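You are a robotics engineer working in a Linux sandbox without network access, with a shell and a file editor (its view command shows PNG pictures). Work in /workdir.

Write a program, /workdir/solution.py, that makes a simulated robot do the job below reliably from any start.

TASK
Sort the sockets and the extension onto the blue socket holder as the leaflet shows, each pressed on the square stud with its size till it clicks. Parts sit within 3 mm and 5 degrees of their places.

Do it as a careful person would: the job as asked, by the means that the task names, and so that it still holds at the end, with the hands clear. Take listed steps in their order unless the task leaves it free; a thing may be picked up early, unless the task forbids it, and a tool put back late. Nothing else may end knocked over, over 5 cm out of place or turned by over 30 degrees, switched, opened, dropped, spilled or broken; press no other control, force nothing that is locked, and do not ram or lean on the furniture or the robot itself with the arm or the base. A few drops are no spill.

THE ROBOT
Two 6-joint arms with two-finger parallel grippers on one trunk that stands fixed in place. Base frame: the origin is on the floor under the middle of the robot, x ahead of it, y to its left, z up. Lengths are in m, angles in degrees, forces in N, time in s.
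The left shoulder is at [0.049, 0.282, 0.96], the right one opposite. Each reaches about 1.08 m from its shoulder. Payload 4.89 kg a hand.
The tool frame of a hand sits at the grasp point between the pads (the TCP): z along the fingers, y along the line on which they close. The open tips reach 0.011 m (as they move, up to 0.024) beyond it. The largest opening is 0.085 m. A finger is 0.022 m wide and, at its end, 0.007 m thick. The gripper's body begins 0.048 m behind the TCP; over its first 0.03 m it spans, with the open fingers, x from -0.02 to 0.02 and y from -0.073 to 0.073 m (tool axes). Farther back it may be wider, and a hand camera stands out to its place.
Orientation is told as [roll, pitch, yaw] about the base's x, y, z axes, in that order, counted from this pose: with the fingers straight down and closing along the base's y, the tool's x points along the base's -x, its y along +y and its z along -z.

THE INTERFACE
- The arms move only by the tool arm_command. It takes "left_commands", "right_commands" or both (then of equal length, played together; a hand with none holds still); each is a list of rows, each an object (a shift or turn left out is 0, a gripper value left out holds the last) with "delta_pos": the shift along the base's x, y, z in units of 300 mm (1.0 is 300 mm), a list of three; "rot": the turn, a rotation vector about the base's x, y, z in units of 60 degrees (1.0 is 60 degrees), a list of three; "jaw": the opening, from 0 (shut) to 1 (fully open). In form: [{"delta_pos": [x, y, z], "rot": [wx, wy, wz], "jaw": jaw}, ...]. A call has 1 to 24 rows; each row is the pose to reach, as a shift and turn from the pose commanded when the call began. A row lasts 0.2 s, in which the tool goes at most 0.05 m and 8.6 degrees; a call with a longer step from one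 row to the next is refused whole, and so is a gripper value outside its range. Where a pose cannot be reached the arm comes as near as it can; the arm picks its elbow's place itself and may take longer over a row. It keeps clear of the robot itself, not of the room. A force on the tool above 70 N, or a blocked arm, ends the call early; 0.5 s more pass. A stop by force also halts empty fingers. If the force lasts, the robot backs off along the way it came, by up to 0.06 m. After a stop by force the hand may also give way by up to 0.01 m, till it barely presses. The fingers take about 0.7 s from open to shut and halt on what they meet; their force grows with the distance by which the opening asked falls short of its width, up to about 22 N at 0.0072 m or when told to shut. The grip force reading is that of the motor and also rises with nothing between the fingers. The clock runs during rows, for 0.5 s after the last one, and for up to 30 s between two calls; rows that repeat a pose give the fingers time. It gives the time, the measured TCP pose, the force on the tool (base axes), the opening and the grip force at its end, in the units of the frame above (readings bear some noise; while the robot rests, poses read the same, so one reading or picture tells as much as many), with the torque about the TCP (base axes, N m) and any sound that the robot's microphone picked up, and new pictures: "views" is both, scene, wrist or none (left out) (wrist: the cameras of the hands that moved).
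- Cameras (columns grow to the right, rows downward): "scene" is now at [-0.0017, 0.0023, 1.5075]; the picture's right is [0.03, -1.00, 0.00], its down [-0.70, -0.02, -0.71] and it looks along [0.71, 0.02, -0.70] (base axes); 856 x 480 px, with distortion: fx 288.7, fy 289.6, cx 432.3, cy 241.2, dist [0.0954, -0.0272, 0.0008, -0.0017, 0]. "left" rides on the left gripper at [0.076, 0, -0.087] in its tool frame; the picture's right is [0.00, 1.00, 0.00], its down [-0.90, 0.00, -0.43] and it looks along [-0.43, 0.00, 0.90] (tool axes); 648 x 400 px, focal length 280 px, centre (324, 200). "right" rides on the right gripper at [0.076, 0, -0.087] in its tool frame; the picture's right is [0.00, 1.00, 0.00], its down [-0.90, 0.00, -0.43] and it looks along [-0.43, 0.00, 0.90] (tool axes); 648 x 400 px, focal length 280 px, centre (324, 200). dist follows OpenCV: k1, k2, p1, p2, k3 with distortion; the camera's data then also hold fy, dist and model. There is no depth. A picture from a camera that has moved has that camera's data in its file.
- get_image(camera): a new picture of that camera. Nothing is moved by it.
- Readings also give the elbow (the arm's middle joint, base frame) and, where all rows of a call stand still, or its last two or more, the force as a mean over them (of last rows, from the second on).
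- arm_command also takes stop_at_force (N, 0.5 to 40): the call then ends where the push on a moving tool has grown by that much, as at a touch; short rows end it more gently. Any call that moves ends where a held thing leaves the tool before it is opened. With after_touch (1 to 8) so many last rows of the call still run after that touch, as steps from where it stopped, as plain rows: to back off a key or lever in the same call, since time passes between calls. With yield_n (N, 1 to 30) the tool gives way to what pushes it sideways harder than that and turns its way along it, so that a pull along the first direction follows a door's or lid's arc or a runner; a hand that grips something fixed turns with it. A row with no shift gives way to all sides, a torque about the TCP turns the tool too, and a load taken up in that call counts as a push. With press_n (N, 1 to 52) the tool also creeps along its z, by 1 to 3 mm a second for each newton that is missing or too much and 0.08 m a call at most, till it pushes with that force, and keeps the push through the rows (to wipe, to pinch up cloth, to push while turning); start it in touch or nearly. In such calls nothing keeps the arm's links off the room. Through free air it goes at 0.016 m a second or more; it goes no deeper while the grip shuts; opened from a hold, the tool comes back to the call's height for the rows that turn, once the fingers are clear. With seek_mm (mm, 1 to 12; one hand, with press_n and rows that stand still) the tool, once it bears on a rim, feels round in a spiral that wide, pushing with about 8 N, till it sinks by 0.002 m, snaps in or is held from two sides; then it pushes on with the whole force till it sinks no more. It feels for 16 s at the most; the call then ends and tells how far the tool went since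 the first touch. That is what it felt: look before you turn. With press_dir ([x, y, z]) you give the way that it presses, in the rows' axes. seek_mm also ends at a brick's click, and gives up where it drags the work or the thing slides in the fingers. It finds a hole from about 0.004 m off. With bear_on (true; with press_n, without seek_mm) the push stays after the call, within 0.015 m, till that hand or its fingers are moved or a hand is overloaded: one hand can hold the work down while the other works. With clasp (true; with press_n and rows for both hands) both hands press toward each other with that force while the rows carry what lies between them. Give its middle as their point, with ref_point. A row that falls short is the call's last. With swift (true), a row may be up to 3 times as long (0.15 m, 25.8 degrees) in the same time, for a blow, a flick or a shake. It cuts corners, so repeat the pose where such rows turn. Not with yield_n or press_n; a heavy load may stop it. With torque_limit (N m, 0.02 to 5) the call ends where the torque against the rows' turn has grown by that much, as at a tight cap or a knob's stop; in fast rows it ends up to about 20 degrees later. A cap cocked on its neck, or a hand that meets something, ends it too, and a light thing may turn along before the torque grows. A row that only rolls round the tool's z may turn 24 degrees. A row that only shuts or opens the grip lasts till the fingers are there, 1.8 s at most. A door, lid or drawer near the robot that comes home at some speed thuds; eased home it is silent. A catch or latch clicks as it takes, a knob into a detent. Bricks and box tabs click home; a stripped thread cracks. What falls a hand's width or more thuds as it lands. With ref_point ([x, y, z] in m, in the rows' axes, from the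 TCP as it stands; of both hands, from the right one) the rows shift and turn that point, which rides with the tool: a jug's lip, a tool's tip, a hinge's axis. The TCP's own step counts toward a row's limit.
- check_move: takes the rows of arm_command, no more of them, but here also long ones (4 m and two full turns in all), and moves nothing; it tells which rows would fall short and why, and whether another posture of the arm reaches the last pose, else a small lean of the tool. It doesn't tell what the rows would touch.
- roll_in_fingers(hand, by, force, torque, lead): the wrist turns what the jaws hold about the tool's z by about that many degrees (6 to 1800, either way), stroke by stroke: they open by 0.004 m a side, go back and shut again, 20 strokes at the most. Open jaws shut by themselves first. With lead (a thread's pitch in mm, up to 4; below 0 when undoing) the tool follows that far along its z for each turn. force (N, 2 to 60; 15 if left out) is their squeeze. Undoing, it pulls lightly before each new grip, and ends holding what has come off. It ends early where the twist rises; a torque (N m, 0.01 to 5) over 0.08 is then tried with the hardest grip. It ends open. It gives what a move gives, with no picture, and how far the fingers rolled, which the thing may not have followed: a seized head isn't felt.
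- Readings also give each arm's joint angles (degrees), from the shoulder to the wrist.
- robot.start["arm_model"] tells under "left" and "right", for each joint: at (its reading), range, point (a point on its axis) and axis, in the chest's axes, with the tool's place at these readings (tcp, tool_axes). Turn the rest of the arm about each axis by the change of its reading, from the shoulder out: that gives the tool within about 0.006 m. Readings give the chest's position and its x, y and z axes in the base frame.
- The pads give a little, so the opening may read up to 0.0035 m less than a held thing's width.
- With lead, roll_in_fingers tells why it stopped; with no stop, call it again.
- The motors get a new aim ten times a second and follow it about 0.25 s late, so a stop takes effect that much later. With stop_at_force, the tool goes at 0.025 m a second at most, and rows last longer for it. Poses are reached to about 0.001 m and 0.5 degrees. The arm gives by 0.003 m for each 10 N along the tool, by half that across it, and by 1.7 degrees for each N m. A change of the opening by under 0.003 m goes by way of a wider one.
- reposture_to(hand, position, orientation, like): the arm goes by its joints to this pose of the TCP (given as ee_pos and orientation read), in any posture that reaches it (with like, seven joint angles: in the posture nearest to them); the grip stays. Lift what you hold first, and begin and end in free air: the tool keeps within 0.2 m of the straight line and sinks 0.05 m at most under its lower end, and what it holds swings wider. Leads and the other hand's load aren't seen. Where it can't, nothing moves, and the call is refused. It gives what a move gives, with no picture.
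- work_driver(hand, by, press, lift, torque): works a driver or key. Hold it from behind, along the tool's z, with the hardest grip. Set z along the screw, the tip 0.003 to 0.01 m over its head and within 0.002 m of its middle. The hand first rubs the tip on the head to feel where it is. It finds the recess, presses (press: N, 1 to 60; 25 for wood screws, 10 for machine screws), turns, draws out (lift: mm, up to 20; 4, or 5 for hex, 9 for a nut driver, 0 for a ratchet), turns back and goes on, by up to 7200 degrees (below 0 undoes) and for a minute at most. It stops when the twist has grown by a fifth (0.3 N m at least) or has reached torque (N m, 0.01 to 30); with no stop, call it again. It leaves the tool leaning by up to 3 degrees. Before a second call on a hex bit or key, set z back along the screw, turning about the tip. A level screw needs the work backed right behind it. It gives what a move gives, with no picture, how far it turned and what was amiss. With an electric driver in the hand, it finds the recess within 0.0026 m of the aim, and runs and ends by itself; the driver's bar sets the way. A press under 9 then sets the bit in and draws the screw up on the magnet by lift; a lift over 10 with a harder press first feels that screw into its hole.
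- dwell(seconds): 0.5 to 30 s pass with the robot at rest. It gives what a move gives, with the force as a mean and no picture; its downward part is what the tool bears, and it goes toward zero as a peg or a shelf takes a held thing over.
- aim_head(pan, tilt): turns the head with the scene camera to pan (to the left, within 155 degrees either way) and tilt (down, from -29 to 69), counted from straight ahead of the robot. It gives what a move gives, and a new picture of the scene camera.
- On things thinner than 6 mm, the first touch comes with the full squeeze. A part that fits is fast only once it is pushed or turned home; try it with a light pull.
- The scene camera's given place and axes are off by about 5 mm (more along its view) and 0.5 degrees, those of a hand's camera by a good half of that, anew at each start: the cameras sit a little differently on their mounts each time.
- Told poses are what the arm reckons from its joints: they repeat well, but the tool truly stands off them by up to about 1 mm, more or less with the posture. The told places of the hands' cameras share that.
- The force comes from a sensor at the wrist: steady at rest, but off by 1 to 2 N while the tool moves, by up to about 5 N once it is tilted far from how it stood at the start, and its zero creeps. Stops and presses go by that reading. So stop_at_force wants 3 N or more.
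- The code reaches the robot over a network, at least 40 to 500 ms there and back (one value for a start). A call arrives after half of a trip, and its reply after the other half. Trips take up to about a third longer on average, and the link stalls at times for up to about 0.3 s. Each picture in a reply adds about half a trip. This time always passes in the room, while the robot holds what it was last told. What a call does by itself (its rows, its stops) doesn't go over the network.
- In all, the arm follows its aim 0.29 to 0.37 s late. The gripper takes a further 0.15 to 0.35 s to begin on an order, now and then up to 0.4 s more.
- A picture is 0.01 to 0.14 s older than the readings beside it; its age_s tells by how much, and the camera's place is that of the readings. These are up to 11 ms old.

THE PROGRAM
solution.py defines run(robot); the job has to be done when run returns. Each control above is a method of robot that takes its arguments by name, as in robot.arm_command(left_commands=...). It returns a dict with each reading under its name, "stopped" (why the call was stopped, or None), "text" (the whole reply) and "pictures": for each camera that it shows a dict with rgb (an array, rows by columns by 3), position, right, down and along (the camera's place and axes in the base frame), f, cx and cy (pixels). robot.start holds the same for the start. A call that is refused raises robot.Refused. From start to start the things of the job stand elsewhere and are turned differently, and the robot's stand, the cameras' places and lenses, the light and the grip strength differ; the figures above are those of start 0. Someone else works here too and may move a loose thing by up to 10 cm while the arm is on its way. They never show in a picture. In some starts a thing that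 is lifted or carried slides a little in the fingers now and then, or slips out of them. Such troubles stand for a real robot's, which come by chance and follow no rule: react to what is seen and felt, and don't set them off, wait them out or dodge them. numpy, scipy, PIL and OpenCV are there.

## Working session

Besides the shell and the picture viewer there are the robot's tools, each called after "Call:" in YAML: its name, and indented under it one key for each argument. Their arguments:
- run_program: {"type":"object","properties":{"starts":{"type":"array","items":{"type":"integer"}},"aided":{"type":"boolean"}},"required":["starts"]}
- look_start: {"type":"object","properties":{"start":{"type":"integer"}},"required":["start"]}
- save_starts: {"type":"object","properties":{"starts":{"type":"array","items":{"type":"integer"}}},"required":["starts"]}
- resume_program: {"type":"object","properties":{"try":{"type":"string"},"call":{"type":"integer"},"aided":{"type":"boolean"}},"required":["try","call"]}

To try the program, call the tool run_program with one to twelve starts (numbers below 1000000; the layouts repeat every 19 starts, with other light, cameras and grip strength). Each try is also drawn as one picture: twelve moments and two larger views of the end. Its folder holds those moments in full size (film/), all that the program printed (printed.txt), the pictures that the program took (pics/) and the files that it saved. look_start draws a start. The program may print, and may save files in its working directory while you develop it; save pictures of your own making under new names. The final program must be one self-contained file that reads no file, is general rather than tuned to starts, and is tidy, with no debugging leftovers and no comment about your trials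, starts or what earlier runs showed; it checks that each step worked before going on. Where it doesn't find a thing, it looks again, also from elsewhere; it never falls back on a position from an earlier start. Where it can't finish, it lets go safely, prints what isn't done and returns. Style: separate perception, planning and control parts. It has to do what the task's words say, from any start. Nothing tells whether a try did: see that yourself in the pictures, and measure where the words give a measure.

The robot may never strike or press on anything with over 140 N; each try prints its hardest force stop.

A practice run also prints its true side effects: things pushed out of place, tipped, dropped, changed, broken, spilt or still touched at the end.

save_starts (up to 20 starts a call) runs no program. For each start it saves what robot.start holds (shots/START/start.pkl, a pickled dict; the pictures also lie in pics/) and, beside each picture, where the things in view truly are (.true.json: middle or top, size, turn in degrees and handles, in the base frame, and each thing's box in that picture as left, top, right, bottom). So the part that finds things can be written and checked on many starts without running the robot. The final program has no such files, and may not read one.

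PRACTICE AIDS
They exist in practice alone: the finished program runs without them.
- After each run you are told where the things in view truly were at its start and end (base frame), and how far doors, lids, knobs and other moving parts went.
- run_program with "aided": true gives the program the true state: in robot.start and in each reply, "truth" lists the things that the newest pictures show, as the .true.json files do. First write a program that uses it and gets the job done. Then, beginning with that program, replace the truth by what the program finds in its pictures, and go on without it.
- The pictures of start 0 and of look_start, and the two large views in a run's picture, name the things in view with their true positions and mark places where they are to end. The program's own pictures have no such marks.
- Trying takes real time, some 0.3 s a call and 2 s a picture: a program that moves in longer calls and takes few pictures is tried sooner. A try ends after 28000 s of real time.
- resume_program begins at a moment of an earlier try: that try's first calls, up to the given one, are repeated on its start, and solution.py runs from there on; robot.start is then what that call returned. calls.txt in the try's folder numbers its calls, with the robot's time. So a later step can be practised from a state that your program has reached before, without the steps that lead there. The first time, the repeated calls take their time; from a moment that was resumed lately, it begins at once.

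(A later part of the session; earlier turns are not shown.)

```bash
cd /workdir && sed -n 1,520p solution.py
```

```text
"""Sort the sockets and the extension onto the blue socket holder, in the leaflet's order.

The file has five parts: what is known about the things, perception, planning, control
and the job itself. Lengths are in metres, angles in degrees, forces in newtons.
"""
from contextlib import suppress
from dataclasses import dataclass, field, replace
from functools import lru_cache
from itertools import product

import cv2
import numpy as np
from scipy.ndimage import gaussian_filter1d
from scipy.optimize import least_squares
from scipy.spatial import Delaunay
from scipy.spatial.transform import Rotation

UP = np.array([0.0, 0.0, 1.0])
SIDES = ("left", "right")


# ======================================================================================
# The things and the hand
# ======================================================================================

# Hues of the bands and labels, as angles round the bench's own colour; white has none.
HUES = {"red": -4, "orange": -36, "yellow": -82, "green": -151, "teal": 172, "blue": 116, "purple": 67, "pink": 36}
# The glossy bands mirror what they stand on, so some of them look otherwise over the holder's blue plate.
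HUES_ON_PLATE = {**HUES, "red": 24, "orange": -10, "green": -173}


@dataclass(frozen=True)
class Kind:
    """One part of the set, with its stud's place on the holder."""
    name: str
    colour: str
    height: float
    radius: float
    top_radius: float
    shoulder: float      # height at which the radius steps down to top_radius
    flats: float         # width of the hexagon, or of the extension's square
    stud: tuple
    tips: tuple          # heights over the foot at which the fingertips may hold it while it stands
    waists: tuple        # distances from the foot at which the pads may hold it once it has fallen

    @property
    def corners(self):
        return 4 if self.name == "extension" else 6

    @property
    def holes(self):
        """The turns against its corners that the square hole in its foot may have; a hexagon hides which."""
        return (0, 30, 60) if self.corners == 6 else (0,)

    def width_at(self, tip):
        return 2 * (self.radius if tip < self.shoulder else self.top_radius)

    @property
    def skin(self):
        """Points on its surface, from the middle of its foot."""
        rings = [ring(self.width_at(z) / 2, (z,), np.arange(0, 360, 45)) for z in np.linspace(0, self.height, 5)]
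        return np.concatenate([*rings, ring(0.0, (0.0, self.height), [0])])


def socket(size, colour, place, deep=False):
    top_radius = 0.0021 + 0.000625 * size
    radius, flats = max(0.0115, top_radius), size / 1000 + 0.00016
    if deep:
        return Kind(f"deep socket {size}", colour, 0.077, radius, top_radius, 0.061, flats,
                    (0.062 * place, 0.040), (0.034,), (0.038, 0.026, 0.050))
    tips = (0.007, 0.013, 0.025) if top_radius < radius else (0.008, 0.015, 0.022)
    return Kind(f"socket {size}", colour, 0.038, radius, top_radius, 0.023, flats,
                (0.044 * place, -0.025), tips, (0.019, 0.012, 0.026))


LEAFLET_ORDER = (
    socket(13, "yellow", -2, deep=True),
    socket(17, "blue", -1, deep=True),
    socket(19, "purple", 0, deep=True),
    socket(21, "teal", 1, deep=True),
    Kind("extension", "pink", 0.075, 0.0115, 0.0080, 0.030, 0.0109, (0.124, 0.040), (0.036,), (0.019, 0.012, 0.044)),
    socket(10, "red", -3),
    socket(12, "orange", -2),
    socket(13, "yellow", -1),
    socket(14, "green", 0),
    socket(17, "blue", 1),
    socket(19, "purple", 2),
    socket(22, "white", 3),
)
BAND = (0.0040, 0.0168)          # the colour band's lower and upper edge over a part's foot
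BAND_THICKNESS = 0.0004
EXTENSION_STEPS = ((0.0601, 0.0080), (0.0310, 0.0080), (0.0242, 0.0115))     # height, radius

HOLDER_SIZE = (0.320, 0.124)
PLATE_TOP = 0.0142               # heights over the bench
SEAT = 0.0162
STUD_TOP = 0.0267

LEAFLET_SIZE = (0.185, 0.420, 0.265)     # depth, width and height of a leaning leaflet
BENCH_HEIGHTS = (0.68, 0.80)
WORK_AREA = ((0.35, 1.15), (-0.65, 0.65))
MAP_CELL = 0.01

CAMERA_IN_TOOL = np.array([0.076, 0.0, -0.087])
CAMERA_AXES_IN_TOOL = np.array([[0.0, 1.0, 0.0], [-0.9026, 0.0, -0.4305], [-0.4305, 0.0, 0.9026]])
FULL_OPENING = 0.085
LEFT_SHOULDER = np.array([0.060, 0.420, 0.960])      # where the first two joints' axes meet
ARM_SPAN, ARM_FOLDED = 0.816, 0.220
WRIST_LINK, WRIST_OFFSET, HAND_LENGTH = 0.100, 0.131, 0.242
FINGERS_DOWN = np.diag([-1.0, 1.0, -1.0])


def spin(angle):
    """The rotation about the vertical."""
    c, s = np.cos(np.radians(angle)), np.sin(np.radians(angle))
    return np.array([[c, -s, 0.0], [s, c, 0.0], [0.0, 0.0, 1.0]])


def wrap(angle, period=360.0):
    return (angle + period / 2) % period - period / 2


def unit(vectors):
    return vectors / np.linalg.norm(vectors, axis=-1, keepdims=True)


def spokes(angles):
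    """Level unit vectors at these headings."""
    a = np.radians(angles)
    return np.stack([np.cos(a), np.sin(a), np.zeros_like(a)], -1)


def heading(vector):
    return np.degrees(np.arctan2(vector[..., 1], vector[..., 0]))


def apart(a, b):
    """The distance between places as seen from above."""
    return np.hypot(a[..., 0] - b[..., 0], a[..., 1] - b[..., 1])


def ring(radius, heights, angles=np.arange(0, 360, 30)):
    return np.concatenate([radius * spokes(angles) + z * UP for z in heights])


@dataclass
class Frame:
    """Where a thing is: the middle of its foot, its heading, and how it leans (a rotation vector)."""
    foot: np.ndarray
    yaw: float = 0.0
    lean: np.ndarray = field(default_factory=lambda: np.zeros(3))

    @classmethod
    def along(cls, foot, axis):
        return cls(foot, 0.0, np.degrees(np.arccos(np.clip(axis[2], -1, 1))) * spokes(heading(axis) + 90))

    @classmethod
    def lying(cls, kind, spot, facing):
        """A part on its side, with its middle over this spot of the bench and its top toward this heading."""
        return cls.along(spot + kind.radius * UP - kind.height / 2 * spokes(facing), spokes(facing))

    @property
    def tipped(self):
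        """By how much the thing's own axis is off the vertical."""
        return np.linalg.norm(self.lean)

    @property
    def axes(self):
        return Rotation.from_rotvec(self.lean, degrees=True).as_matrix() @ spin(self.yaw)

    def points(self, local):
        return self.foot + np.asarray(local) @ self.axes.T

    def middle(self, kind):
        return self.points(kind.height / 2 * UP)

    def local(self, points):
        return (np.asarray(points) - self.foot) @ self.axes


@dataclass
class Pose:
    """A pose of the tool: it leans forward by tilt, about the line on which it closes."""
    at: np.ndarray
    yaw: float = 0.0
    tilt: float = 0.0

    @property
    def axes(self):
        c, s = np.cos(np.radians(self.tilt)), np.sin(np.radians(self.tilt))
        return spin(self.yaw) @ np.array([[c, 0.0, -s], [0.0, 1.0, 0.0], [s, 0.0, c]]) @ FINGERS_DOWN

    def shifted(self, shift):
        return replace(self, at=self.at + shift)

    def at_height(self, z):
        return self.shifted((z - self.at[2]) * UP)

    def toward(self, other, share):
        return Pose(self.at + share * (other.at - self.at), self.yaw + share * (other.yaw - self.yaw),
                    self.tilt + share * (other.tilt - self.tilt))


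def tip_reach(opening):
    """How far the fingertips reach beyond the TCP."""
    return np.sqrt(0.057 ** 2 - (opening / 2 - 0.0055) ** 2) - 0.0324


def hand_blocks(opening):
    """The hand as blocks in the tool frame, each an array of 2 x 2 x 2 corners."""
    def block(half_x, near, far, x=0.0):
        return np.array([[[(x + sx * half_x, y, end[2]) for y in end[:2]] for end in (near, far)]
                         for sx in (-1, 1)])

    s, tip = opening / 2, tip_reach(opening)
    elbow, elbow_z = 0.066 + 0.1 * opening, -0.062 - 0.28 * opening
    finger = [
        block(0.011, (s, s + 0.0075, tip), (s, s + 0.0075, tip - 0.038)),
        block(0.009, (s + 0.007, s + 0.013, tip - 0.006), (s + 0.007, s + 0.014, tip - 0.042)),
        block(0.014, (s + 0.002, s + 0.031, tip - 0.041), (s + 0.002, s + 0.036, tip - 0.054)),
        block(0.014, (s + 0.018, s + 0.033, tip - 0.046), (elbow - 0.016, elbow, elbow_z)),
        block(0.020, (s + 0.001, s + 0.015, tip - 0.040), (0.006, 0.020, -0.078)),
        block(0.011, (0.030, elbow, elbow_z + 0.008), (0.030, elbow, elbow_z - 0.010)),
    ]
    body = [
        block(0.016, (-0.024, 0.024, -0.047), (-0.042, 0.042, -0.075)),
        block(0.020, (-0.042, 0.042, -0.075), (-0.040, 0.040, -0.100)),
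        block(0.039, (-0.039, 0.039, -0.100), (-0.039, 0.039, -0.200)),
        block(0.012, (-0.021, 0.021, -0.081), (-0.021, 0.021, -0.117), x=-0.043),
        block(0.017, (-0.022, 0.022, -0.080), (-0.022, 0.022, -0.114), x=0.083),
    ]
    return finger + [b * (1, -1, 1) for b in finger] + body


# ======================================================================================
# Perception
# ======================================================================================

class View:
    """A picture with its camera. mount is the shift and turn by which the camera truly sits otherwise."""

    def __init__(self, picture, mount=np.zeros(6), opening=None):
        self.rgb = np.asarray(picture["rgb"], np.float32)
        self.light = (self.rgb / 255) ** 2.2
        u, _, vt = np.linalg.svd(np.array([picture[k] for k in ("right", "down", "along")], float))
        self.told_axes, self.told_position = u @ vt, np.array(picture["position"], float)
        self.focal = np.array([picture["f"], picture.get("fy") or picture["f"]])
        self.centre = np.array([picture["cx"], picture["cy"]])
        self.distortion = picture.get("dist")
        self.opening = opening
        self.remount(mount)

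    def remount(self, mount):
        self.position = self.told_position + mount[:3] @ self.told_axes
        self.axes = Rotation.from_rotvec(mount[3:]).as_matrix() @ self.told_axes

    def project(self, points):
        local = (points - self.position) @ self.axes.T
        flat = local[..., :2] / np.maximum(local[..., 2:], 0.005)
        if self.distortion is not None:
            k1, k2, p1, p2, k3 = self.distortion
            flat = np.clip(flat, -1.7, 1.7)
            x, y = flat[..., 0], flat[..., 1]
            r = np.minimum(x * x + y * y, 3.0)
            gain = 1 + r * (k1 + r * (k2 + r * k3))
            flat = np.stack([x * gain + 2 * p1 * x * y + p2 * (r + 2 * x * x),
                             y * gain + 2 * p2 * x * y + p1 * (r + 2 * y * y)], -1)
        return flat * self.focal + self.centre

    def clear(self, hidden=(), margin=3):
        """A mask of the pixels that neither the hand nor one of the hidden point sets covers."""
        mask = np.ones(self.rgb.shape[:2], np.uint8)
        shapes = list(hidden)
        if self.opening is not None:
            tool_axes = self.told_axes.T @ CAMERA_AXES_IN_TOOL
            shapes += [self.told_position + (block.reshape(-1, 3) - CAMERA_IN_TOOL) @ tool_axes.T
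                       for block in hand_blocks(self.opening)[:-3]]
        for points in shapes:
            if ((points - self.position) @ self.axes[2]).max() > 0.02:
                outline = np.clip(self.project(points), -3000, 3000).round().astype(np.int32)
                cv2.fillConvexPoly(mask, cv2.convexHull(outline), 0)
        kernel = np.ones((2 * margin + 1,) * 2, np.uint8)
        return cv2.erode(mask, kernel, borderValue=0).astype(np.float32)


def sample(image, pixels, quality=cv2.INTER_LINEAR):
    """An image's values at these pixel places; zero beyond its border."""
    shape = pixels.shape[:-1]
    count = int(np.prod(shape))
    grid = np.full(((count // 1024 + 1) * 1024, 2), -9.0, np.float32)
    grid[:count] = pixels.reshape(-1, 2) - 0.5
    values = cv2.remap(image, grid.reshape(-1, 1024, 2), None, quality)
    return values.reshape((len(grid),) + image.shape[2:])[:count].reshape(shape + image.shape[2:])


def level_grid(xs, ys, z):
    x, y = np.meshgrid(xs, ys, indexing="ij")
    return np.stack([x, y, np.full_like(x, z)], -1)


def area_grid(area, cell, z):
    return level_grid(*[np.arange(low, high, cell) for low, high in area], z)


def area_round(place, reach):
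    return [(middle - reach, middle + reach) for middle in place[:2]]


class Tints:
    """A view's colours, measured against the bench's so that the light's cast drops out."""

    def __init__(self, view, bench):
        self.view, self.clear = view, view.clear()
        (x0, x1), (y0, y1) = WORK_AREA
        grid = level_grid(np.arange(x0 + 0.1, x1 - 0.15, 0.005), np.arange(y0 + 0.2, y1 - 0.2, 0.005), bench)
        pixels = view.project(grid).reshape(-1, 2)
        colours = sample(view.rgb, pixels[sample(self.clear, pixels) > 0.99])
        if len(colours) < 20:
            colours = view.rgb.reshape(-1, 3)
        woodiness = colours[:, 0] - colours[:, 2] + 0.15 * colours[:, 1]
        wood = np.median(colours[woodiness >= np.percentile(woodiness, 65)], 0)
        relative = cv2.GaussianBlur(view.rgb, (0, 0), 0.7) / np.maximum(wood, 1)
        logs = np.log(relative + 0.05)
        self.brightness = relative.max(2)
        self.chroma = logs[..., [0, 2]] - logs[..., [1]]
        self.hue = heading(self.chroma)
        self.coolness = self.chroma[..., 1] - self.chroma[..., 0]
        self.vivid = np.clip((np.linalg.norm(self.chroma, axis=2) - 0.12) / 0.2, 0, 1)

    @property
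    def whiteness(self):
        """How much each pixel looks like white paper, from 0 to 1."""
        cool = np.clip(np.minimum(self.coolness - 0.04, 0.6 - self.coolness) / 0.1, 0, 1)
        return cool * np.clip((self.brightness - 0.35) / 0.3, 0, 1)

    def likeness(self, colour, hues=HUES):
        """How much each pixel has this colour, from 0 to 1."""
        if colour not in hues:
            return 1 - self.vivid
        return self.vivid * np.clip(2 - np.abs(wrap(self.hue - hues[colour])) / 13, 0, 1)


def edge_directions(view, points, along, outward):
    """The directions along and across modelled edges in the picture."""
    pixels = view.project(points)
    tangents = unit(view.project(points + 1e-4 * along) - pixels + 1e-12)
    normals = tangents[:, ::-1] * (1, -1)
    inward = ((view.project(points + 1e-4 * outward) - pixels) * normals).sum(1) < 0
    return tangents, np.where(inward[:, None], -normals, normals)


def find_edges(view, points, along, outward, reach, first=False):
    """Search across modelled edges for the real ones.

    Gives the pixels found, the edges' normals in the picture and each edge's strength. Where first
    is set, the first clear edge from outside counts, elsewhere the strongest.
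    """
    pixels = view.project(points)
    tangents, normals = edge_directions(view, points, along, outward)
    steps = np.arange(-reach, reach + 0.01, 0.25)
    lines = pixels[:, None] + steps[:, None] * normals[:, None]
    light = np.mean([sample(view.light, lines + side * tangents[:, None], cv2.INTER_CUBIC) for side in (-1, 0, 1)], 0)
    slope = np.linalg.norm(gaussian_filter1d(light, 2, axis=1, order=1, mode="nearest"), axis=2)
    peaks = np.zeros(slope.shape, bool)
    peaks[:, 1:-1] = (slope[:, 1:-1] >= slope[:, :-2]) & (slope[:, 1:-1] > slope[:, 2:])
    strength = 460 * peaks * slope / (np.abs(light).max(2) + 0.002) ** 0.55
    distinct = strength > 0.35 * strength.max(1, keepdims=True)
    best = np.where(first, len(steps) - 1 - distinct[:, ::-1].argmax(1), strength.argmax(1))
    best, rows = np.clip(best, 1, len(steps) - 2), np.arange(len(points))
    before, top, after = (slope[rows, best + d] for d in (-1, 0, 1))
    offset = steps[best] + np.clip(0.125 * (before - after) / np.minimum(before - 2 * top + after, -1e-12), -0.2, 0.2)
    return pixels + offset[:, None] * normals, normals, strength[rows, best]


# ---- the holder and the leaflets ------------------------------------------------------

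def label_of(kind):
    """The middle and the size of a stud's label, in the holder's frame."""
    u, v = kind.stud
    return ((u, 0.016), (0.042, 0.012)) if v > 0 else ((u, -0.052), (0.024, 0.015))


def rectangle_edges(middle, size, z, spacing):
    """Points on a level rectangle's sides, with the outward direction at each."""
    points, outward = [], []
    for axis in (0, 1):
        count = max(3, round(size[1 - axis] / spacing))
        for sign in (-1, 1):
            for share in np.linspace(-0.38, 0.38, count):
                point, out = [*middle, z], [0.0, 0.0, 0.0]
                point[axis] += sign * size[axis] / 2
                point[1 - axis] += share * size[1 - axis]
                out[axis] = sign
                points.append(point)
                outward.append(out)
    return np.array(points), np.array(outward)


def holder_edges():
    labels = [rectangle_edges(*label_of(kind), PLATE_TOP, 0.005) for kind in LEAFLET_ORDER]
    rim = rectangle_edges((0, 0), HOLDER_SIZE, PLATE_TOP - 0.0025, 0.010)
    points, outward = (np.concatenate(rows) for rows in zip(*labels, rim))
    return points, outward, np.arange(len(points)) < len(points) - len(rim[0])


def label_likeness(tints, clear, feet, yaw):
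    """How strongly and how purely the labels' colours go with a holder on each of these feet."""
    kinds = [kind for kind in LEAFLET_ORDER if kind.colour in HUES]
    spots = np.array([(du, dv, 0) for du in (-0.4, 0, 0.4) for dv in (-0.35, 0.35)])
    points = np.array([(*middle, PLATE_TOP) + spots * (*size, 0) for middle, size in map(label_of, kinds)])
    pixels = tints.view.project(feet[:, None, None] + points @ spin(yaw).T)
    weight = sample(clear, pixels).mean(2)[..., None] ** 2 + 1e-6
    seen = sample(np.clip(tints.chroma, -0.8, 0.8), pixels).mean(2)
    known = spokes([HUES[kind.colour] for kind in kinds])[None, :, :2]
    seen, known = (c - (weight * c).sum(1, keepdims=True) / weight.sum(1, keepdims=True) for c in (seen, known))
    together, *alone = ((weight * a * b).sum((1, 2)) for a, b in ((seen, known), (seen, seen), (known, known)))
    return together / len(kinds), together / np.sqrt(alone[0] * alone[1] + 1e-9)


def find_plates(looks, heights, area):
    """The few frames at which the holder's plate best covers what is blue in all these looks."""
    cell, half = 0.005, 38
    plates = [clear * np.clip(4 * (tints.coolness - 0.4), -1, 1) for tints, clear in looks]
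    xs, ys = (np.arange(low - half * cell, high + half * cell, cell) for low, high in area)
    offsets = level_grid(*[np.arange(-half, half + 1) * cell] * 2, 0.0)
    maps = [np.mean([sample(plate, tints.view.project(level_grid(xs, ys, z + PLATE_TOP / 2)))
                     for plate, (tints, _) in zip(plates, looks)], 0) for z in heights]
    feet = level_grid(xs[half:-half], ys[half:-half], 0.0)
    best, yaws = np.zeros(feet.shape[:2]), np.zeros(feet.shape[:2])
    for yaw in np.arange(0, 180, 4.0):
        beyond = (np.abs((offsets @ spin(yaw))[..., :2]) - np.array(HOLDER_SIZE) / 2).max(-1)
        template = (np.clip(-beyond / cell, -2, 1) * (beyond < 0.02)).astype(np.float32)
        for z, above in zip(heights, maps):
            scores = cv2.matchTemplate(above, template, cv2.TM_CCORR) / np.abs(template).sum()
            better = scores > best
            best[better], yaws[better], feet[better, 2] = scores[better], yaw, z
    frames = []
    while len(frames) < 4 and best.max() > 0.15:
        place = np.unravel_index(best.argmax(), best.shape)
        frames.append(Frame(feet[place], yaws[place]))
        best[np.linalg.norm(feet[..., :2] - feet[place][:2], axis=2) < 0.07] = 0
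    return frames


def find_holder(views, heights, near=None, hidden=()):
    """Search pictures for the holder, on a bench between these heights; None if it isn't there."""
    def improved(holder, spans, turns):
        shifts = np.stack(np.meshgrid(*spans), -1).reshape(-1, 3) @ spin(holder.yaw).T
        sight = views[0].position - holder.foot
        feet = holder.foot + shifts + shifts[:, 2:] * (sight / sight[2] - UP)
        scores = np.mean([[label_likeness(*look, feet, holder.yaw + turn) for turn in turns] for look in looks], 0)
        turn, place = np.unravel_index(scores[:, 0].argmax(), scores[:, 0].shape)
        return scores[turn, :, place], Frame(feet[place], wrap(holder.yaw + turns[turn]))

    looks = [(Tints(view, np.mean(heights)), view.clear(hidden)) for view in views]
    area = WORK_AREA if near is None else area_round(near, 0.14)
    ways = []
    for plate in find_plates(looks, np.linspace(*heights, 1 + int(np.ceil(np.ptp(heights) / 0.03))), area):
        rises = np.unique(np.clip(np.arange(-0.045, 0.046, 0.015) + plate.foot[2], *heights)) - plate.foot[2]
        spans = (np.arange(-0.048, 0.049, 0.008), np.arange(-0.012, 0.013, 0.006), rises)
        ways += [improved(Frame(plate.foot, plate.yaw + turn), spans, (-2, 2)) for turn in (0, 180)]
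    if not ways:
        return None
    _, holder = max(ways, key=lambda way: way[0].prod() * np.sign(way[0][0]))
    steps = np.arange(-0.004, 0.005, 0.002)
    for _ in range(2):
        (_, purity), holder = improved(holder, (steps, steps, 2 * steps * (np.ptp(heights) > 0)), (-1, 0, 1))
    return holder if purity > 0.8 else None


def settle(gaps, state, start, spread, scale):
    """The state that closes most of the gaps (pixels) and stays within about spread of start."""
    def misses(shares):
        return np.r_[np.arcsinh(gaps(start + shares * spread) / scale) * scale, 0.3 * shares]

    return start + least_squares(misses, (state - start) / spread, diff_step=1e-4, xtol=1e-4, ftol=1e-5).x * spread


def fit_holder(views, guess, hidden=(), reaches=(8, 5, 3, 2), calibrate=False):
    """Fit the holder to the edges in these views, and with calibrate the camera's mount too.

    Gives the share of the holder's edges that were met, the holder and the mount.
    """
    points, outward, on_label = holder_edges()
    spread = [0.02, 0.02, 0.02 if calibrate else 0.001, 5.0 if reaches[0] > 3 else 0.1]
    if calibrate:
        spread += [0.004] * 3 + [0.005] * 3 + [0.0002] * 3 * len(views)
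    start = np.r_[guess.foot, guess.yaw, np.zeros(len(spread) - 4)]

    def placed(state):
        for view, play in zip(views, state[10:].reshape(-1, 3)):
            view.remount(state[4:10] + np.r_[play, 0, 0, 0])
        return Frame(state[:3], state[3])

    def gaps(state):
        world = placed(state).points(points)
        return np.concatenate([((view.project(world[used]) - pixels) * normals).sum(1)
                               for view, (used, pixels, normals) in zip(views, found)])

    state = start
    for reach in reaches:
        holder, found, expected = placed(state), [], 0
        world, out = holder.points(points), outward @ spin(holder.yaw).T
        studs = [holder.points(ring(0.008, (PLATE_TOP, STUD_TOP)) + (*kind.stud, 0)) for kind in LEAFLET_ORDER]
        for view in views:
            shown = sample(view.clear([*hidden, *studs], margin=2), view.project(world)) > 0.99
            shown &= on_label | (((view.position - world) * out).sum(1) < -0.02)
            shown &= np.linalg.norm(world - view.position, axis=1) < 0.4
            pixels, normals, strength = find_edges(view, world, np.cross(out, UP), out, reach, on_label)
            used = shown & (strength > 4)
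            found.append((used, pixels[used], normals[used]))
            expected += shown.sum()
        state = settle(gaps, state, start, np.array(spread), max(0.2, reach / 5 - 0.2))
    agreed = (np.abs(gaps(state)) < 0.7).sum()
    return agreed / max(expected, 40), placed(state), state[4:10]


def leaflet_face(across, up):
    """Points of a leaflet's face, by shares of its width and height, from the middle of its front edge."""
    across, up = np.broadcast_arrays(across, up)
```

```bash
cd /workdir && sed -n 520,1000p solution.py
```

```text
    across, up = np.broadcast_arrays(across, up)
    return np.stack([up, across, up], -1) * LEAFLET_SIZE


def find_leaflets(view, bench):
    """The leaflets that lean on the bench: pale faces with a front edge on the wood."""
    tints = Tints(view, bench)
    paleness = np.clip((tints.coolness - 0.04) / 0.14, 0, 1)
    paper = cv2.GaussianBlur(paleness * np.clip(tints.brightness / 0.35 - 1, 0, 1), (0, 0), 1.0)
    across, up = np.linspace(-0.47, 0.47, 16), np.linspace(0.03, 0.97, 12)
    inside = np.concatenate([leaflet_face(across, 0.025), leaflet_face(across, 0.975),
                             leaflet_face(-0.485, up), leaflet_face(0.485, up)])
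    outside = np.concatenate([leaflet_face(across, -0.025), leaflet_face(across, 1.025),
                              leaflet_face(-0.515, up), leaflet_face(0.515, up)])
    feet = level_grid(np.arange(0.6, 1.3, 0.005), np.arange(-1.0, 1.0, 0.005), bench).reshape(-1, 3)
    feet = feet[sample(paper, view.project(feet + leaflet_face(0.0, 0.03))) > 0.3]
    yaws = np.arange(-30, 31, 2.0)
    if not len(feet):
        return []
    scores = np.array([sum(sign * sample(paper, view.project(feet[:, None] + points @ spin(yaw).T)).mean(1)
                           for sign, points in ((1, inside), (-1, outside))) for yaw in yaws])
    leaflets = []
    while scores.max() > 0.33 and len(leaflets) < 2:
        turn, place = np.unravel_index(scores.argmax(), scores.shape)
        leaflets.append(Frame(feet[place], yaws[turn]))
        scores[:, np.linalg.norm(feet - feet[place], axis=1) < 0.35] = 0
    return leaflets


def fit_leaflet(looks, rough):
    """A leaflet with its front edge put where the hands' cameras see the wood end and the paper begin."""
    across, papers = np.linspace(-0.42, 0.42, 25), [tints.whiteness for tints in looks]
    shifts = np.arange(-0.045, 0.0451, 0.0015)[:, None, None] * spokes(rough.yaw)
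    best_score, best = 0.45, rough
    for yaw in rough.yaw + np.arange(-8, 8.1, 0.5):
        edge = rough.foot + shifts + leaflet_face(across, 0.0) @ spin(yaw).T
        total, weight = 0.0, 5.0
        for tints, paper in zip(looks, papers):
            on = tints.view.project(edge + leaflet_face(0.0, 0.01) @ spin(yaw).T)
            before = tints.view.project(edge - 0.003 * spokes(yaw))
            seen = sample(tints.clear, on) * (np.linalg.norm(edge - tints.view.position, axis=2) < 0.5)
            total, weight = total + (seen * (sample(paper, on) - sample(paper, before))).sum(1), weight + seen.sum(1)
        scores = gaussian_filter1d(total / weight, 1)
        if scores.max() > best_score:
            best_score, best = scores.max(), Frame(rough.foot + shifts[scores.argmax(), 0], yaw)
    return best


def find_clutter(looks, bench):
    """A map of the work area that marks where something stands that isn't one of the known things."""
    grid = area_grid(WORK_AREA, MAP_CELL, bench.height)
    wood, weight = np.zeros(grid.shape[:2]), np.zeros(grid.shape[:2])
    for tints in looks:
        pixels, distance = tints.view.project(grid), np.linalg.norm(grid - tints.view.position, axis=2)
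        seen = sample(tints.clear, pixels) * np.clip((0.6 - distance) / 0.3, 0, 1)
        bare = (np.linalg.norm(tints.chroma, axis=2) < 0.09) & (tints.brightness > 0.55)
        wood, weight = wood + seen * sample(bare.astype(np.float32), pixels), weight + seen
    covered = (wood < 0.25 * weight) & (bench.off_holder(grid) > 0.02)
    for part in bench.loose.values():
        covered &= apart(grid, part.foot) > 0.03
    kernel = np.ones((3, 3), np.uint8)
    return cv2.dilate(cv2.erode(covered.astype(np.uint8), kernel), kernel, iterations=2).astype(bool)


# ---- the parts ------------------------------------------------------------------------

GOOD_FIT = 0.55      # share of a part's edges that a fit has to meet


def sighting(tints, likeness, kind, feet):
    """How much a view shows this kind of part at each of these feet, and how well it sees there."""
    view = tints.view
    toward = view.position - feet
    facing = heading(toward)[:, None]
    distance = np.linalg.norm(toward, axis=1)
    slant = np.hypot(toward[:, 0], toward[:, 1]) / distance

    def on_ring(image, radius, heights, angles):
        points = feet[:, None, None] + radius * spokes(facing + angles)[:, None] + np.array(heights)[:, None, None] * UP
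        return sample(image, view.project(points)).reshape(len(feet), -1)

    front, all_round = np.linspace(-70, 70, 7), np.arange(0, 360, 45)
    band = on_ring(likeness, kind.radius, (0.006, 0.010, 0.014), front).mean(1)
    if kind.colour in HUES:
        beside = np.hstack([on_ring(likeness, kind.radius + 0.005, (0.003,), front * 1.3),
                            on_ring(likeness, kind.radius, (0.024,), front[1:-1])])
        score = np.clip((band - 0.8 * beside.mean(1)) / 0.7, 0, None)
    else:
        brightness = on_ring(tints.brightness, kind.radius, (0.010,), front).mean(1)
        score = np.clip(2 * band - 1, 0, 1) * np.clip(brightness / 0.4, 0, 1)
    if kind.corners == 6:
        hollow = np.median(on_ring(tints.brightness, 0.32 * kind.flats, (kind.height,), all_round), 1)
        rim = np.maximum(*(on_ring(tints.brightness, kind.top_radius + beyond, (kind.height,), all_round)
                           for beyond in (-0.002, 0.003)))
        contrast = np.log((np.percentile(rim, 20, axis=1) + 0.1) / (hollow + 0.1))
        score *= (0.25 if kind.colour in HUES else 0) + 0.75 * np.tanh(np.maximum(contrast, 0) / 0.6)
    shown = on_ring(tints.clear, kind.radius, (0.003, kind.height), front[::3]).min(1)
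    return score, shown * np.clip((0.50 - distance) / 0.2, 0, 1) * np.clip((slant - 0.12) / 0.2, 0, 1)


def part_scores(looks, kind, feet):
    """The views' joint evidence for this kind of part at each of these feet, and its weight."""
    total, weight = np.zeros(len(feet)), np.zeros(len(feet))
    for tints in looks if len(feet) else ():
        score, seen = sighting(tints, tints.likeness(kind.colour), kind, feet)
        total += score * seen
        weight += seen
    return total / (weight + 0.25), weight


def likely_feet(looks, kind, grid):
    """The feet of the grid at which some view shows the band's colour, or for a white band a dark top."""
    total, weight = np.zeros(len(grid)), np.zeros(len(grid))
    for tints in looks:
        toward = tints.view.position - grid
        near = np.flatnonzero(np.linalg.norm(toward, axis=1) < 0.5)
        if not len(near):
            continue
        if kind.colour in HUES:
            image = cv2.blur(tints.likeness(kind.colour), (5, 3))
            pixels = tints.view.project(grid[near] + 0.8 * kind.radius * unit(toward[near] * (1, 1, 0)) + 0.01 * UP)
        else:
            dark = np.clip(2 - tints.brightness / 0.25, 0, 1)
            image = np.maximum(cv2.blur(dark, (5, 5)) - cv2.blur(dark, (61, 61)), 0)
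            pixels = tints.view.project(grid[near] + kind.height * UP)
        seen = sample(tints.clear, pixels)
        total[near] += seen * sample(image, pixels)
        weight[near] += seen
    return grid[total > 0.3 * weight + 0.01]


def find_part(looks, kind, grid):
    """The best few places for this kind of part on the grid of feet: (score, foot), the best first."""
    feet = likely_feet(looks, kind, grid)
    scores, _ = part_scores(looks, kind, feet)
    places = []
    while len(places) < 3 and len(feet) and scores.max() > 0.15:
        foot = feet[scores.argmax()]
        close = foot + level_grid(*[np.arange(-3, 4) * 0.001] * 2, 0.0).reshape(-1, 3)
        fine, _ = part_scores(looks, kind, close)
        places.append((fine.max(), close[fine.argmax()]))
        scores[np.linalg.norm(feet - foot, axis=1) < 0.02] = 0
    return sorted(places, key=lambda place: -place[0])


def find_standing(looks, bench, kinds, area):
    """Where parts of these kinds stand on the bench in this area, clear of the other known ones: {kind: foot}."""
    grid = area_grid(area, 0.003, bench.height).reshape(-1, 3)
    grid = grid[bench.off_holder(grid) > 0.005]
    places = [(score, kind, foot) for kind in kinds for score, foot in find_part(looks, kind, grid)]
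    others, feet = [part.foot for kind, part in bench.loose.items() if kind not in kinds], {}
    for score, kind, foot in sorted(places, key=lambda place: -place[0]):
        if score > 0.33 and kind not in feet and all(apart(foot, other) > 0.018 for other in (*others, *feet.values())):
            feet[kind] = foot
    return feet


def top_edges(kind, facing):
    """The edges on a part's top: of its hexagon or square, and of its rim."""
    rows, top = [], kind.height * UP
    half_side = kind.flats / 2 * np.tan(np.pi / kind.corners)
    for angle in (np.arange(kind.corners) + (0.5 if kind.corners == 6 else 0)) * 360 / kind.corners:
        out, along = spokes(angle), spokes(angle + 90)
        rows += [(top + kind.flats / 2 * out + share * half_side * along, along, out, 1.0)
                 for share in (-0.6, -0.2, 0.2, 0.6)]
    if kind.corners == 6:
        rows += [(top + kind.top_radius * spokes(angle), spokes(angle + 90), spokes(angle), 1.0)
                 for angle in facing + np.arange(0, 360, 12)]
    return rows


def flank_edges(kind, facing, distance):
    """The band's outline to the left and right, where a camera this far from the part's axis sees it."""
    radius = kind.radius + BAND_THICKNESS
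    outs = spokes(facing + np.degrees(np.arccos(radius / max(distance, radius))) * np.array([1, -1]))
    return [(radius * out + z * UP, UP, out, 1.0) for out in outs for z in np.linspace(*BAND, 7)[1:-1]]


def shows_top(view, kind, part):
    eye = part.local(view.position) - kind.height * UP
    return eye[2] > 0.22 * np.hypot(eye[0], eye[1])


def edges_seen(view, kind, part):
    """The edges that a part shows in this view, in its own frame.

    Gives points, the directions along and out of the edge at each, and how far each can be trusted.
    """
    eye = part.local(view.position)
    facing, from_above = heading(eye), shows_top(view, kind, part)
    rows = top_edges(kind, facing) if from_above else flank_edges(kind, facing, np.hypot(eye[0], eye[1]))
    arcs = [(z, kind.radius + BAND_THICKNESS, 0.35 if from_above else 1.0) for z in BAND]
    if kind.corners == 4:
        arcs += [(z, radius, 0.6) for z, radius in EXTENSION_STEPS]
    elif not from_above:
        far_rim = [(kind.height, -kind.top_radius, 1.0)] if eye[2] > kind.height + 0.003 else []
        arcs += [(kind.height, kind.top_radius, 1.0), *far_rim]
    for z, radius, trust in arcs:
        rows += [(radius * spokes(angle) + z * UP, spokes(angle + 90), UP, trust)
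                 for angle in facing + np.linspace(-65, 65, 9)]
    return [np.array(column) for column in zip(*rows)]


def match_outline(view, kind, guess, span):
    """The shift within span and the turn at which a part's edges lie best on the picture's."""
    shade = np.log(cv2.GaussianBlur(view.rgb, (0, 0), 0.7) + 20)
    shifts = level_grid(*[np.arange(-span, span + 1e-6, 0.0005)] * 2, 0.0).reshape(-1, 1, 3)
    best_score, best = -1.0, guess
    for turn in np.arange(0, 360 / kind.corners, 5.0) if shows_top(view, kind, guess) else (0.0,):
        part = replace(guess, yaw=guess.yaw + turn)
        points, along, outward, _ = edges_seen(view, kind, part)
        world = part.points(points)
        _, normals = edge_directions(view, world, along @ part.axes.T, outward @ part.axes.T)
        pixels = view.project(world + shifts)
        steps = np.linalg.norm(sample(shade, pixels + normals) - sample(shade, pixels - normals), axis=2)
        scores = np.sqrt(np.minimum(steps, 0.8)).mean(1)
        if scores.max() > best_score:
            best_score, best = scores.max(), replace(part, foot=part.foot + shifts[scores.argmax(), 0])
    return best


def fit_part(views, kind, guess, spread, reaches=(2.5, 2, 1.5)):
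    """Fit a part to the edges in these views; gives it and the share of its edges that were met.

    spread tells how far its foot (three values), its heading and its lean (two) may be from the guess.
    """
    def placed(state):
        return Frame(state[:3], state[3], np.r_[state[4:], 0.0])

    def gaps(state):
        part = placed(state)
        return np.concatenate([weight * ((view.project(part.points(points)) - pixels) * normals).sum(1)
                               for view, (points, pixels, normals, weight) in zip(views, found)])

    state = start = np.r_[guess.foot, guess.yaw, guess.lean[:2]]
    if not any(shows_top(view, kind, guess) for view in views):
        spread = (*spread[:3], 0.01, *spread[4:])
    for reach in reaches:
        part, found, distinct = placed(state), [], []
        for view in views:
            points, along, outward, trust = edges_seen(view, kind, part)
            pixels, normals, strength = find_edges(view, part.points(points), along @ part.axes.T,
                                                   outward @ part.axes.T, reach)
            found.append((points, pixels, normals, trust * np.clip(strength / 5 - 0.2, 0, 1)))
            distinct += list(strength > 5.5)
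        state = settle(gaps, state, start, np.array(spread), 0.2)
    weights = np.concatenate([weight for *_, weight in found])
    return placed(state), np.mean((np.abs(gaps(state)) < 0.6 * weights) & distinct)


def measure_standing(view, kind, guess, span=0.006):
    """The exact place and heading of a part that stands within span of the guess; None if it isn't there."""
    part, share = fit_part([view], kind, match_outline(view, kind, guess, span), (0.003, 0.003, 0.002, 10, 0.01, 0.01))
    return replace(part, lean=np.zeros(3)) if share >= GOOD_FIT else None


def measure_held(view, kind, expected, closing):
    """Where a held part is, which may have slid down or swung about the closing line; None if unclear."""
    best_share, best = 0.0, None
    spread = (0.003, 0.003, 0.003, 10, 4, 4)
    for slide, swing in [(0, 0)] + [(s, w) for s in (0, 0.005, 0.010, 0.016) for w in (0, -8, 8, -18, 18)]:
        guess = replace(expected, lean=expected.lean + swing * closing)
        guess.foot = expected.points(kind.height * UP) - guess.axes @ (kind.height * UP) - slide * UP
        if best is not None:
            guess = match_outline(view, kind, guess, 0.006)
        part, share = fit_part([view], kind, guess, spread)
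        if best is None or share > best_share + 0.05:
            best_share, best = share, part
        if best_share >= GOOD_FIT + 0.15:
            break
    return best if best_share >= GOOD_FIT else None


def band_denies(views, bench, kind, part):
    """Whether the band of a part that is here on the wood has the colour of another part of like shape."""
    if bench.off_holder(part.middle(kind)) < 0.01:
        return False
    shares = {other.colour: 0.0 for other in LEAFLET_ORDER
              if other.height == kind.height and abs(other.radius - kind.radius) < 0.003 and other.colour in HUES}
    for view in views:
        tints, facing = Tints(view, bench.height), heading(part.local(view.position)) + np.linspace(-60, 60, 13)
        pixels = view.project(part.points(ring(kind.radius, (0.006, 0.010, 0.014), facing)))
        for colour in shares:
            shares[colour] += sample(tints.likeness(colour), pixels).mean() / len(views)
    return max(shares.values()) > 0.3 and max(shares, key=shares.get) != kind.colour


# ---- a part that may have fallen any way ----------------------------------------------

EDGE_BLURS = (3.0, 1.6, 0.8)     # in pixels, from the first rough search to the last fine one
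GOOD_MATCH = 0.33


def edge_field(view):
    """The picture's edges, as vectors at twice the angle of each one's direction and about 1 long."""
    shade = np.log(cv2.GaussianBlur(view.rgb, (0, 0), 0.9) + 25)
    dy, dx = np.gradient(shade, axis=(0, 1))
    field = np.stack([(dy * dy - dx * dx).sum(2), -2 * (dx * dy).sum(2)], -1)
    steepness = np.sqrt((dx * dx + dy * dy).sum(2, keepdims=True))
    nearby = cv2.dilate(steepness, np.ones((3, 3)))[..., None]
    return field / (nearby ** 2 + 0.045 ** 2)


def label_outline(bench, kind):
    middle, size = label_of(kind)
    return bench.holder.points(rectangle_edges(middle, np.add(size, 0.003), PLATE_TOP, 0.002)[0])


def holder_marks(bench):
    """The things on the holder that have edges of their own: labels, studs and the plate's four sides."""
    corners = np.array([(1, 1, 0), (1, -1, 0), (-1, -1, 0), (-1, 1, 0), (1, 1, 0)]) * (*HOLDER_SIZE, 0) / 2
    sides = [np.r_[corners[i:i + 2], corners[i:i + 2] + PLATE_TOP * UP] for i in range(4)]
    studs = [ring(0.0095, (PLATE_TOP, STUD_TOP - 0.003)) + (*kind.stud, 0) for kind in LEAFLET_ORDER]
    labels = [label_outline(bench, kind) for kind in LEAFLET_ORDER]
    return labels + [bench.holder.points(mark) for mark in sides + studs]


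@lru_cache(maxsize=None)
def round_edges(kind):
    """The edges that a part shows to a camera on its x side, however it is turned about its own axis.

    Gives points from its middle, the direction along the edge at each, and whether each shows
    with the side (first column), the top (second) or the foot (third) toward the camera.
    """
    front, back, round_about = np.linspace(-72, 72, 5), np.linspace(108, 252, 5), np.arange(0, 360, 45)
    side, top, foot = np.eye(3)
    crown = kind.top_radius if kind.corners == 6 else 0.006
    arcs = [(z, kind.radius + BAND_THICKNESS, 0.75 * front, side) for z in BAND]
    arcs += [(0.0, kind.radius - 0.0002, front, side + foot), (0.0, kind.radius - 0.0002, back, foot),
             (kind.height, crown, front, side + top), (kind.height, crown, back, top), (0.0, 0.0072, round_about, foot)]
    if kind.corners == 6:
        arcs.append((kind.height, 0.525 * kind.flats, round_about, top))
    rows = [(radius * spokes(angle) + z * UP, spokes(angle + 90), shown)
            for z, radius, angles, shown in arcs for angle in angles]
    rows += [((0.0, sign * kind.width_at(z) / 2, z), UP, side) for sign in (1, -1)
             for z in np.linspace(0.005, kind.height - (0.003 if kind.corners == 6 else 0.017), 7)]
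    points, along, shown = (np.array(column, np.float32) for column in zip(*rows))
    return points - np.float32(kind.height / 2 * UP), along, shown


class Evidence:
    """What one view tells of a part of this kind, beyond what the things on the map explain."""

    def __init__(self, view, bench, kind):
        self.view, self.kind = view, kind
        self.clear = view.clear(bench.outlines(kind), margin=2)
        self.unmarked = view.clear(holder_marks(bench), margin=1)
        self.colour = self.band_colour(bench) * self.clear
        edges = edge_field(view) * (self.clear * (0.35 + 0.65 * self.unmarked))[..., None]
        self.edges = {blur: cv2.GaussianBlur(edges, (0, 0), blur) * np.hypot(1, blur / 1.3) for blur in EDGE_BLURS}
        paper = [leaflet.points(leaflet_face([-0.5, 0.5], [[0], [1]])).reshape(-1, 3) for leaflet in bench.leaflets]
        off_paper = 0.25 + 0.75 * view.clear(paper, margin=1)
        strange = cv2.blur(np.linalg.norm(edges, axis=2) * self.unmarked * off_paper, (21, 21))
        coloured = cv2.blur(self.colour * off_paper, (13, 13))
        self.patches = np.minimum(strange / 0.15, 1) * (0.25 + np.minimum(coloured / 0.3, 0.75))

    def band_colour(self, bench):
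        """Where the view has the band's colour, other than on the holder's labels and its plate."""
        view, colour, tints = self.view, self.kind.colour, Tints(self.view, bench.height)
        if colour not in HUES:
            return tints.whiteness * self.unmarked
        plate = bench.holder.points(rectangle_edges((0, 0), np.add(HOLDER_SIZE, 0.01), PLATE_TOP, 0.002)[0])
        off_plate = view.clear([plate], margin=1)
        likeness = np.maximum(tints.likeness(colour), tints.likeness(colour, HUES_ON_PLATE) * (1 - off_plate))
        if colour == "blue":
            likeness *= np.clip((tints.coolness - 0.8) / 0.3, 0.1 + 0.9 * off_plate, 1)
        alike = [other for other, hue in HUES.items() if abs(wrap(hue - HUES[colour])) < 42]
        labels = [label_outline(bench, kind) for kind in LEAFLET_ORDER if kind.colour in alike]
        return likeness * view.clear(labels, margin=1)

    def weight(self, middles):
        nearness = np.clip((0.50 - np.linalg.norm(middles - self.view.position, axis=-1)) / 0.3, 0, 1)
        return nearness * sample(self.clear, self.view.project(middles))

    def scores(self, middles, axes, blur):
        """How well the part matches with its middle at these places and its top these ways."""
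        view, kind = self.view, self.kind
        toward = unit(view.position - middles)
        rise = (toward * axes).sum(1, keepdims=True)
        near = unit(toward - rise * axes + 1e-9)
        frames = np.stack([near, np.cross(axes, near), axes], 1)

        def pixels(local):
            return view.project(middles[:, None] + local @ frames)

        def colour_at(heights):
            local = ring(kind.radius, np.array(heights) - kind.height / 2, np.linspace(-55, 55, 4))
            return sample(self.colour, pixels(local)).mean(1)

        points, along, shown = round_edges(kind)
        at = pixels(points)
        dx, dy = np.moveaxis(unit(pixels(points + 1e-4 * along) - at + 1e-12), -1, 0)
        found = sample(self.edges[blur], at)
        agreement = np.minimum(found[..., 0] * (dx * dx - dy * dy) + found[..., 1] * 2 * dx * dy, 1)
        facing = np.clip(np.hstack([1.5 * np.sqrt(1 - rise ** 2) - 0.2, 3 * rise - 0.5, -3 * rise - 0.5]), 0, 1)
        weights = np.minimum(facing @ shown.T, 1)
        outline = (weights * agreement).sum(1) / (weights * (0.5 + 0.5 * sample(self.clear, at))).sum(1)
        band = colour_at((0.006, 0.0135)) - 0.5 * colour_at((0.024,))
        return outline * (1.2 + 0.8 * np.clip(band / 0.5, 0, 1))


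def joint_scores(looks, middles, axes, blur=EDGE_BLURS[-1]):
    weights = [look.weight(middles) for look in looks]
    return sum(weight * look.scores(middles, axes, blur) for weight, look in zip(weights, looks)) / (sum(weights) + 0.3)


def hang_below_middle(kind, axes):
    """How far a part with its top these ways reaches below its middle."""
    aslant, rise = np.hypot(axes[:, 0], axes[:, 1]), kind.height / 2 * axes[:, 2]
    return np.maximum(kind.radius * aslant + rise, kind.top_radius * aslant - rise)


def plausibility(bench, kind, middles, axes):
    """From 1 for a part that rests on something to 0 for one that floats or lies within other things."""
    level = spokes(heading(axes) + 90)
    frames = np.stack([level, np.cross(axes, level), axes], 1)
    points = middles[:, None] + (kind.skin - kind.height / 2 * UP) @ frames
    loose = {other: part for other, part in bench.loose.items() if other != kind}
    others = replace(bench, loose=loose, paper_margin=-0.006)
    rests = np.clip(2 - np.maximum(-others.room(points, kind), others.room(points)) / 0.004, 0, 1)
    raised = np.maximum(points, (-np.inf, -np.inf, bench.height + 0.01))
    propped = replace(others, paper_margin=0.005).room(raised) < 0.005
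    steady = np.clip(np.maximum(2 - np.abs(axes[:, 2]) / 0.12, 2 - np.hypot(axes[:, 0], axes[:, 1]) / 0.08), 0.5, 1)
    return rests * np.maximum(steady, 0.9 * propped) * (1 - 0.35 * bench.in_clutter(middles[:, None]))


def first_guesses(looks, bench, place, reach, random):
    """Middles and axes of parts that rest anyhow within reach of this place, or lean on their own stud."""
    kind, count = looks[0].kind, int(1.2e7 * reach ** 2)
    middles = place + random.uniform(-reach, reach, (count, 3))
    level, anyhow, upright = (1, 1, 0.02), (1, 1, 1), (1, 1, 200)
    axes = unit(random.normal(0, 1, (count, 3)) * random.choice([level, level, anyhow, upright], count))
    rest = random.choice([PLATE_TOP, PLATE_TOP, SEAT, STUD_TOP, 0.0], count) * (bench.off_holder(middles) < 0.005)
    middles[:, 2] = bench.height + rest + hang_below_middle(kind, axes)
    along = middles + np.array([-0.35, 0.0, 0.5])[:, None, None] * kind.height * axes
    keen = np.argsort(-sum(sample(look.patches, look.view.project(along)).sum(0) for look in looks))[:count // 3]
    leaning = unit(UP + random.normal(0, 0.07, (200, 3)))
    return np.r_[middles[keen], bench.seat(kind).foot + kind.height / 2 * leaning], np.r_[axes[keen], leaning]


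def match_part(looks, bench, place, reach):
    """The score and the frame of the part that best matches these views within reach of this place."""
    random, kind = np.random.default_rng(0), looks[0].kind
    looks = sorted(looks, key=lambda look: -look.weight(place[None])[0])[:5]
    middles, axes = first_guesses(looks, bench, place, reach, random)
    for blur, spread, kept in zip(np.repeat(EDGE_BLURS, 4), np.geomspace(0.003, 0.0003, 12), np.geomspace(200, 12, 12)):
        scores = joint_scores(looks, middles, axes, blur)
        best = np.argsort(-scores)[:int(8 * kept)]
        scores[best] *= plausibility(bench, kind, middles[best], axes[best])
        best = best[np.argsort(-scores[best])]
        cells = np.round(np.hstack([middles[best] / (3 * spread), axes[best] / (100 * spread)]))
        best = best[np.sort(np.unique(cells, axis=0, return_index=True)[1])[:int(kept)]]
        score, middle, axis = scores[best[0]], middles[best[0]], axes[best[0]]
        parents = random.choice(best, 700)
        flipped = np.where(random.random((700, 1)) < 0.1, -1, 1)
        turned = unit(axes[parents] + random.normal(0, 1.2 * spread / kind.height, (700, 3)))
        swung = random.uniform(-0.6, 0.6, (700, 1)) * kind.height * (axes[parents] - turned)
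        middles = np.r_[middles[best], middles[parents] + swung + random.normal(0, 0.5 * spread, (700, 3))]
        axes = np.r_[axes[best], flipped * turned]
    return score, Frame.along(middle - kind.height / 2 * axis, axis)


def likely_places(views, bench, kind, area):
    """The places in this area that are worth a close look for a part, the best first."""
    looks = [Evidence(view, bench, kind) for view in views]
    grid = np.array([area_grid(area, 0.006, bench.height + z) for z in (0.015, 0.030, 0.045)]).reshape(-1, 3)
    weights = [look.weight(grid) for look in looks]
    odd = sum(weight * sample(look.patches, look.view.project(grid)) for weight, look in zip(weights, looks))
    odd *= (bench.room(grid[:, None], kind) > -0.005) / (sum(weights) + 0.6)
    odd *= 1 - 0.6 * bench.in_clutter(grid[:, None])
    matches = []
    while len(matches) < 8 and odd.max() > 0.05:
        place = grid[odd.argmax()]
        odd[apart(grid, place) < 0.035] = 0
        matches.append(match_part(looks, bench, place, 0.012 + kind.height / 3))
    return [part.middle(kind) for score, part in sorted(matches, key=lambda match: -match[0]) if score > 0.12]


def at_rest(kind, part, bench):
    """A found part's frame, made exact where it can only be standing upright or lying on the bench."""
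    middle, axis = part.middle(kind), part.axes[:, 2]
```

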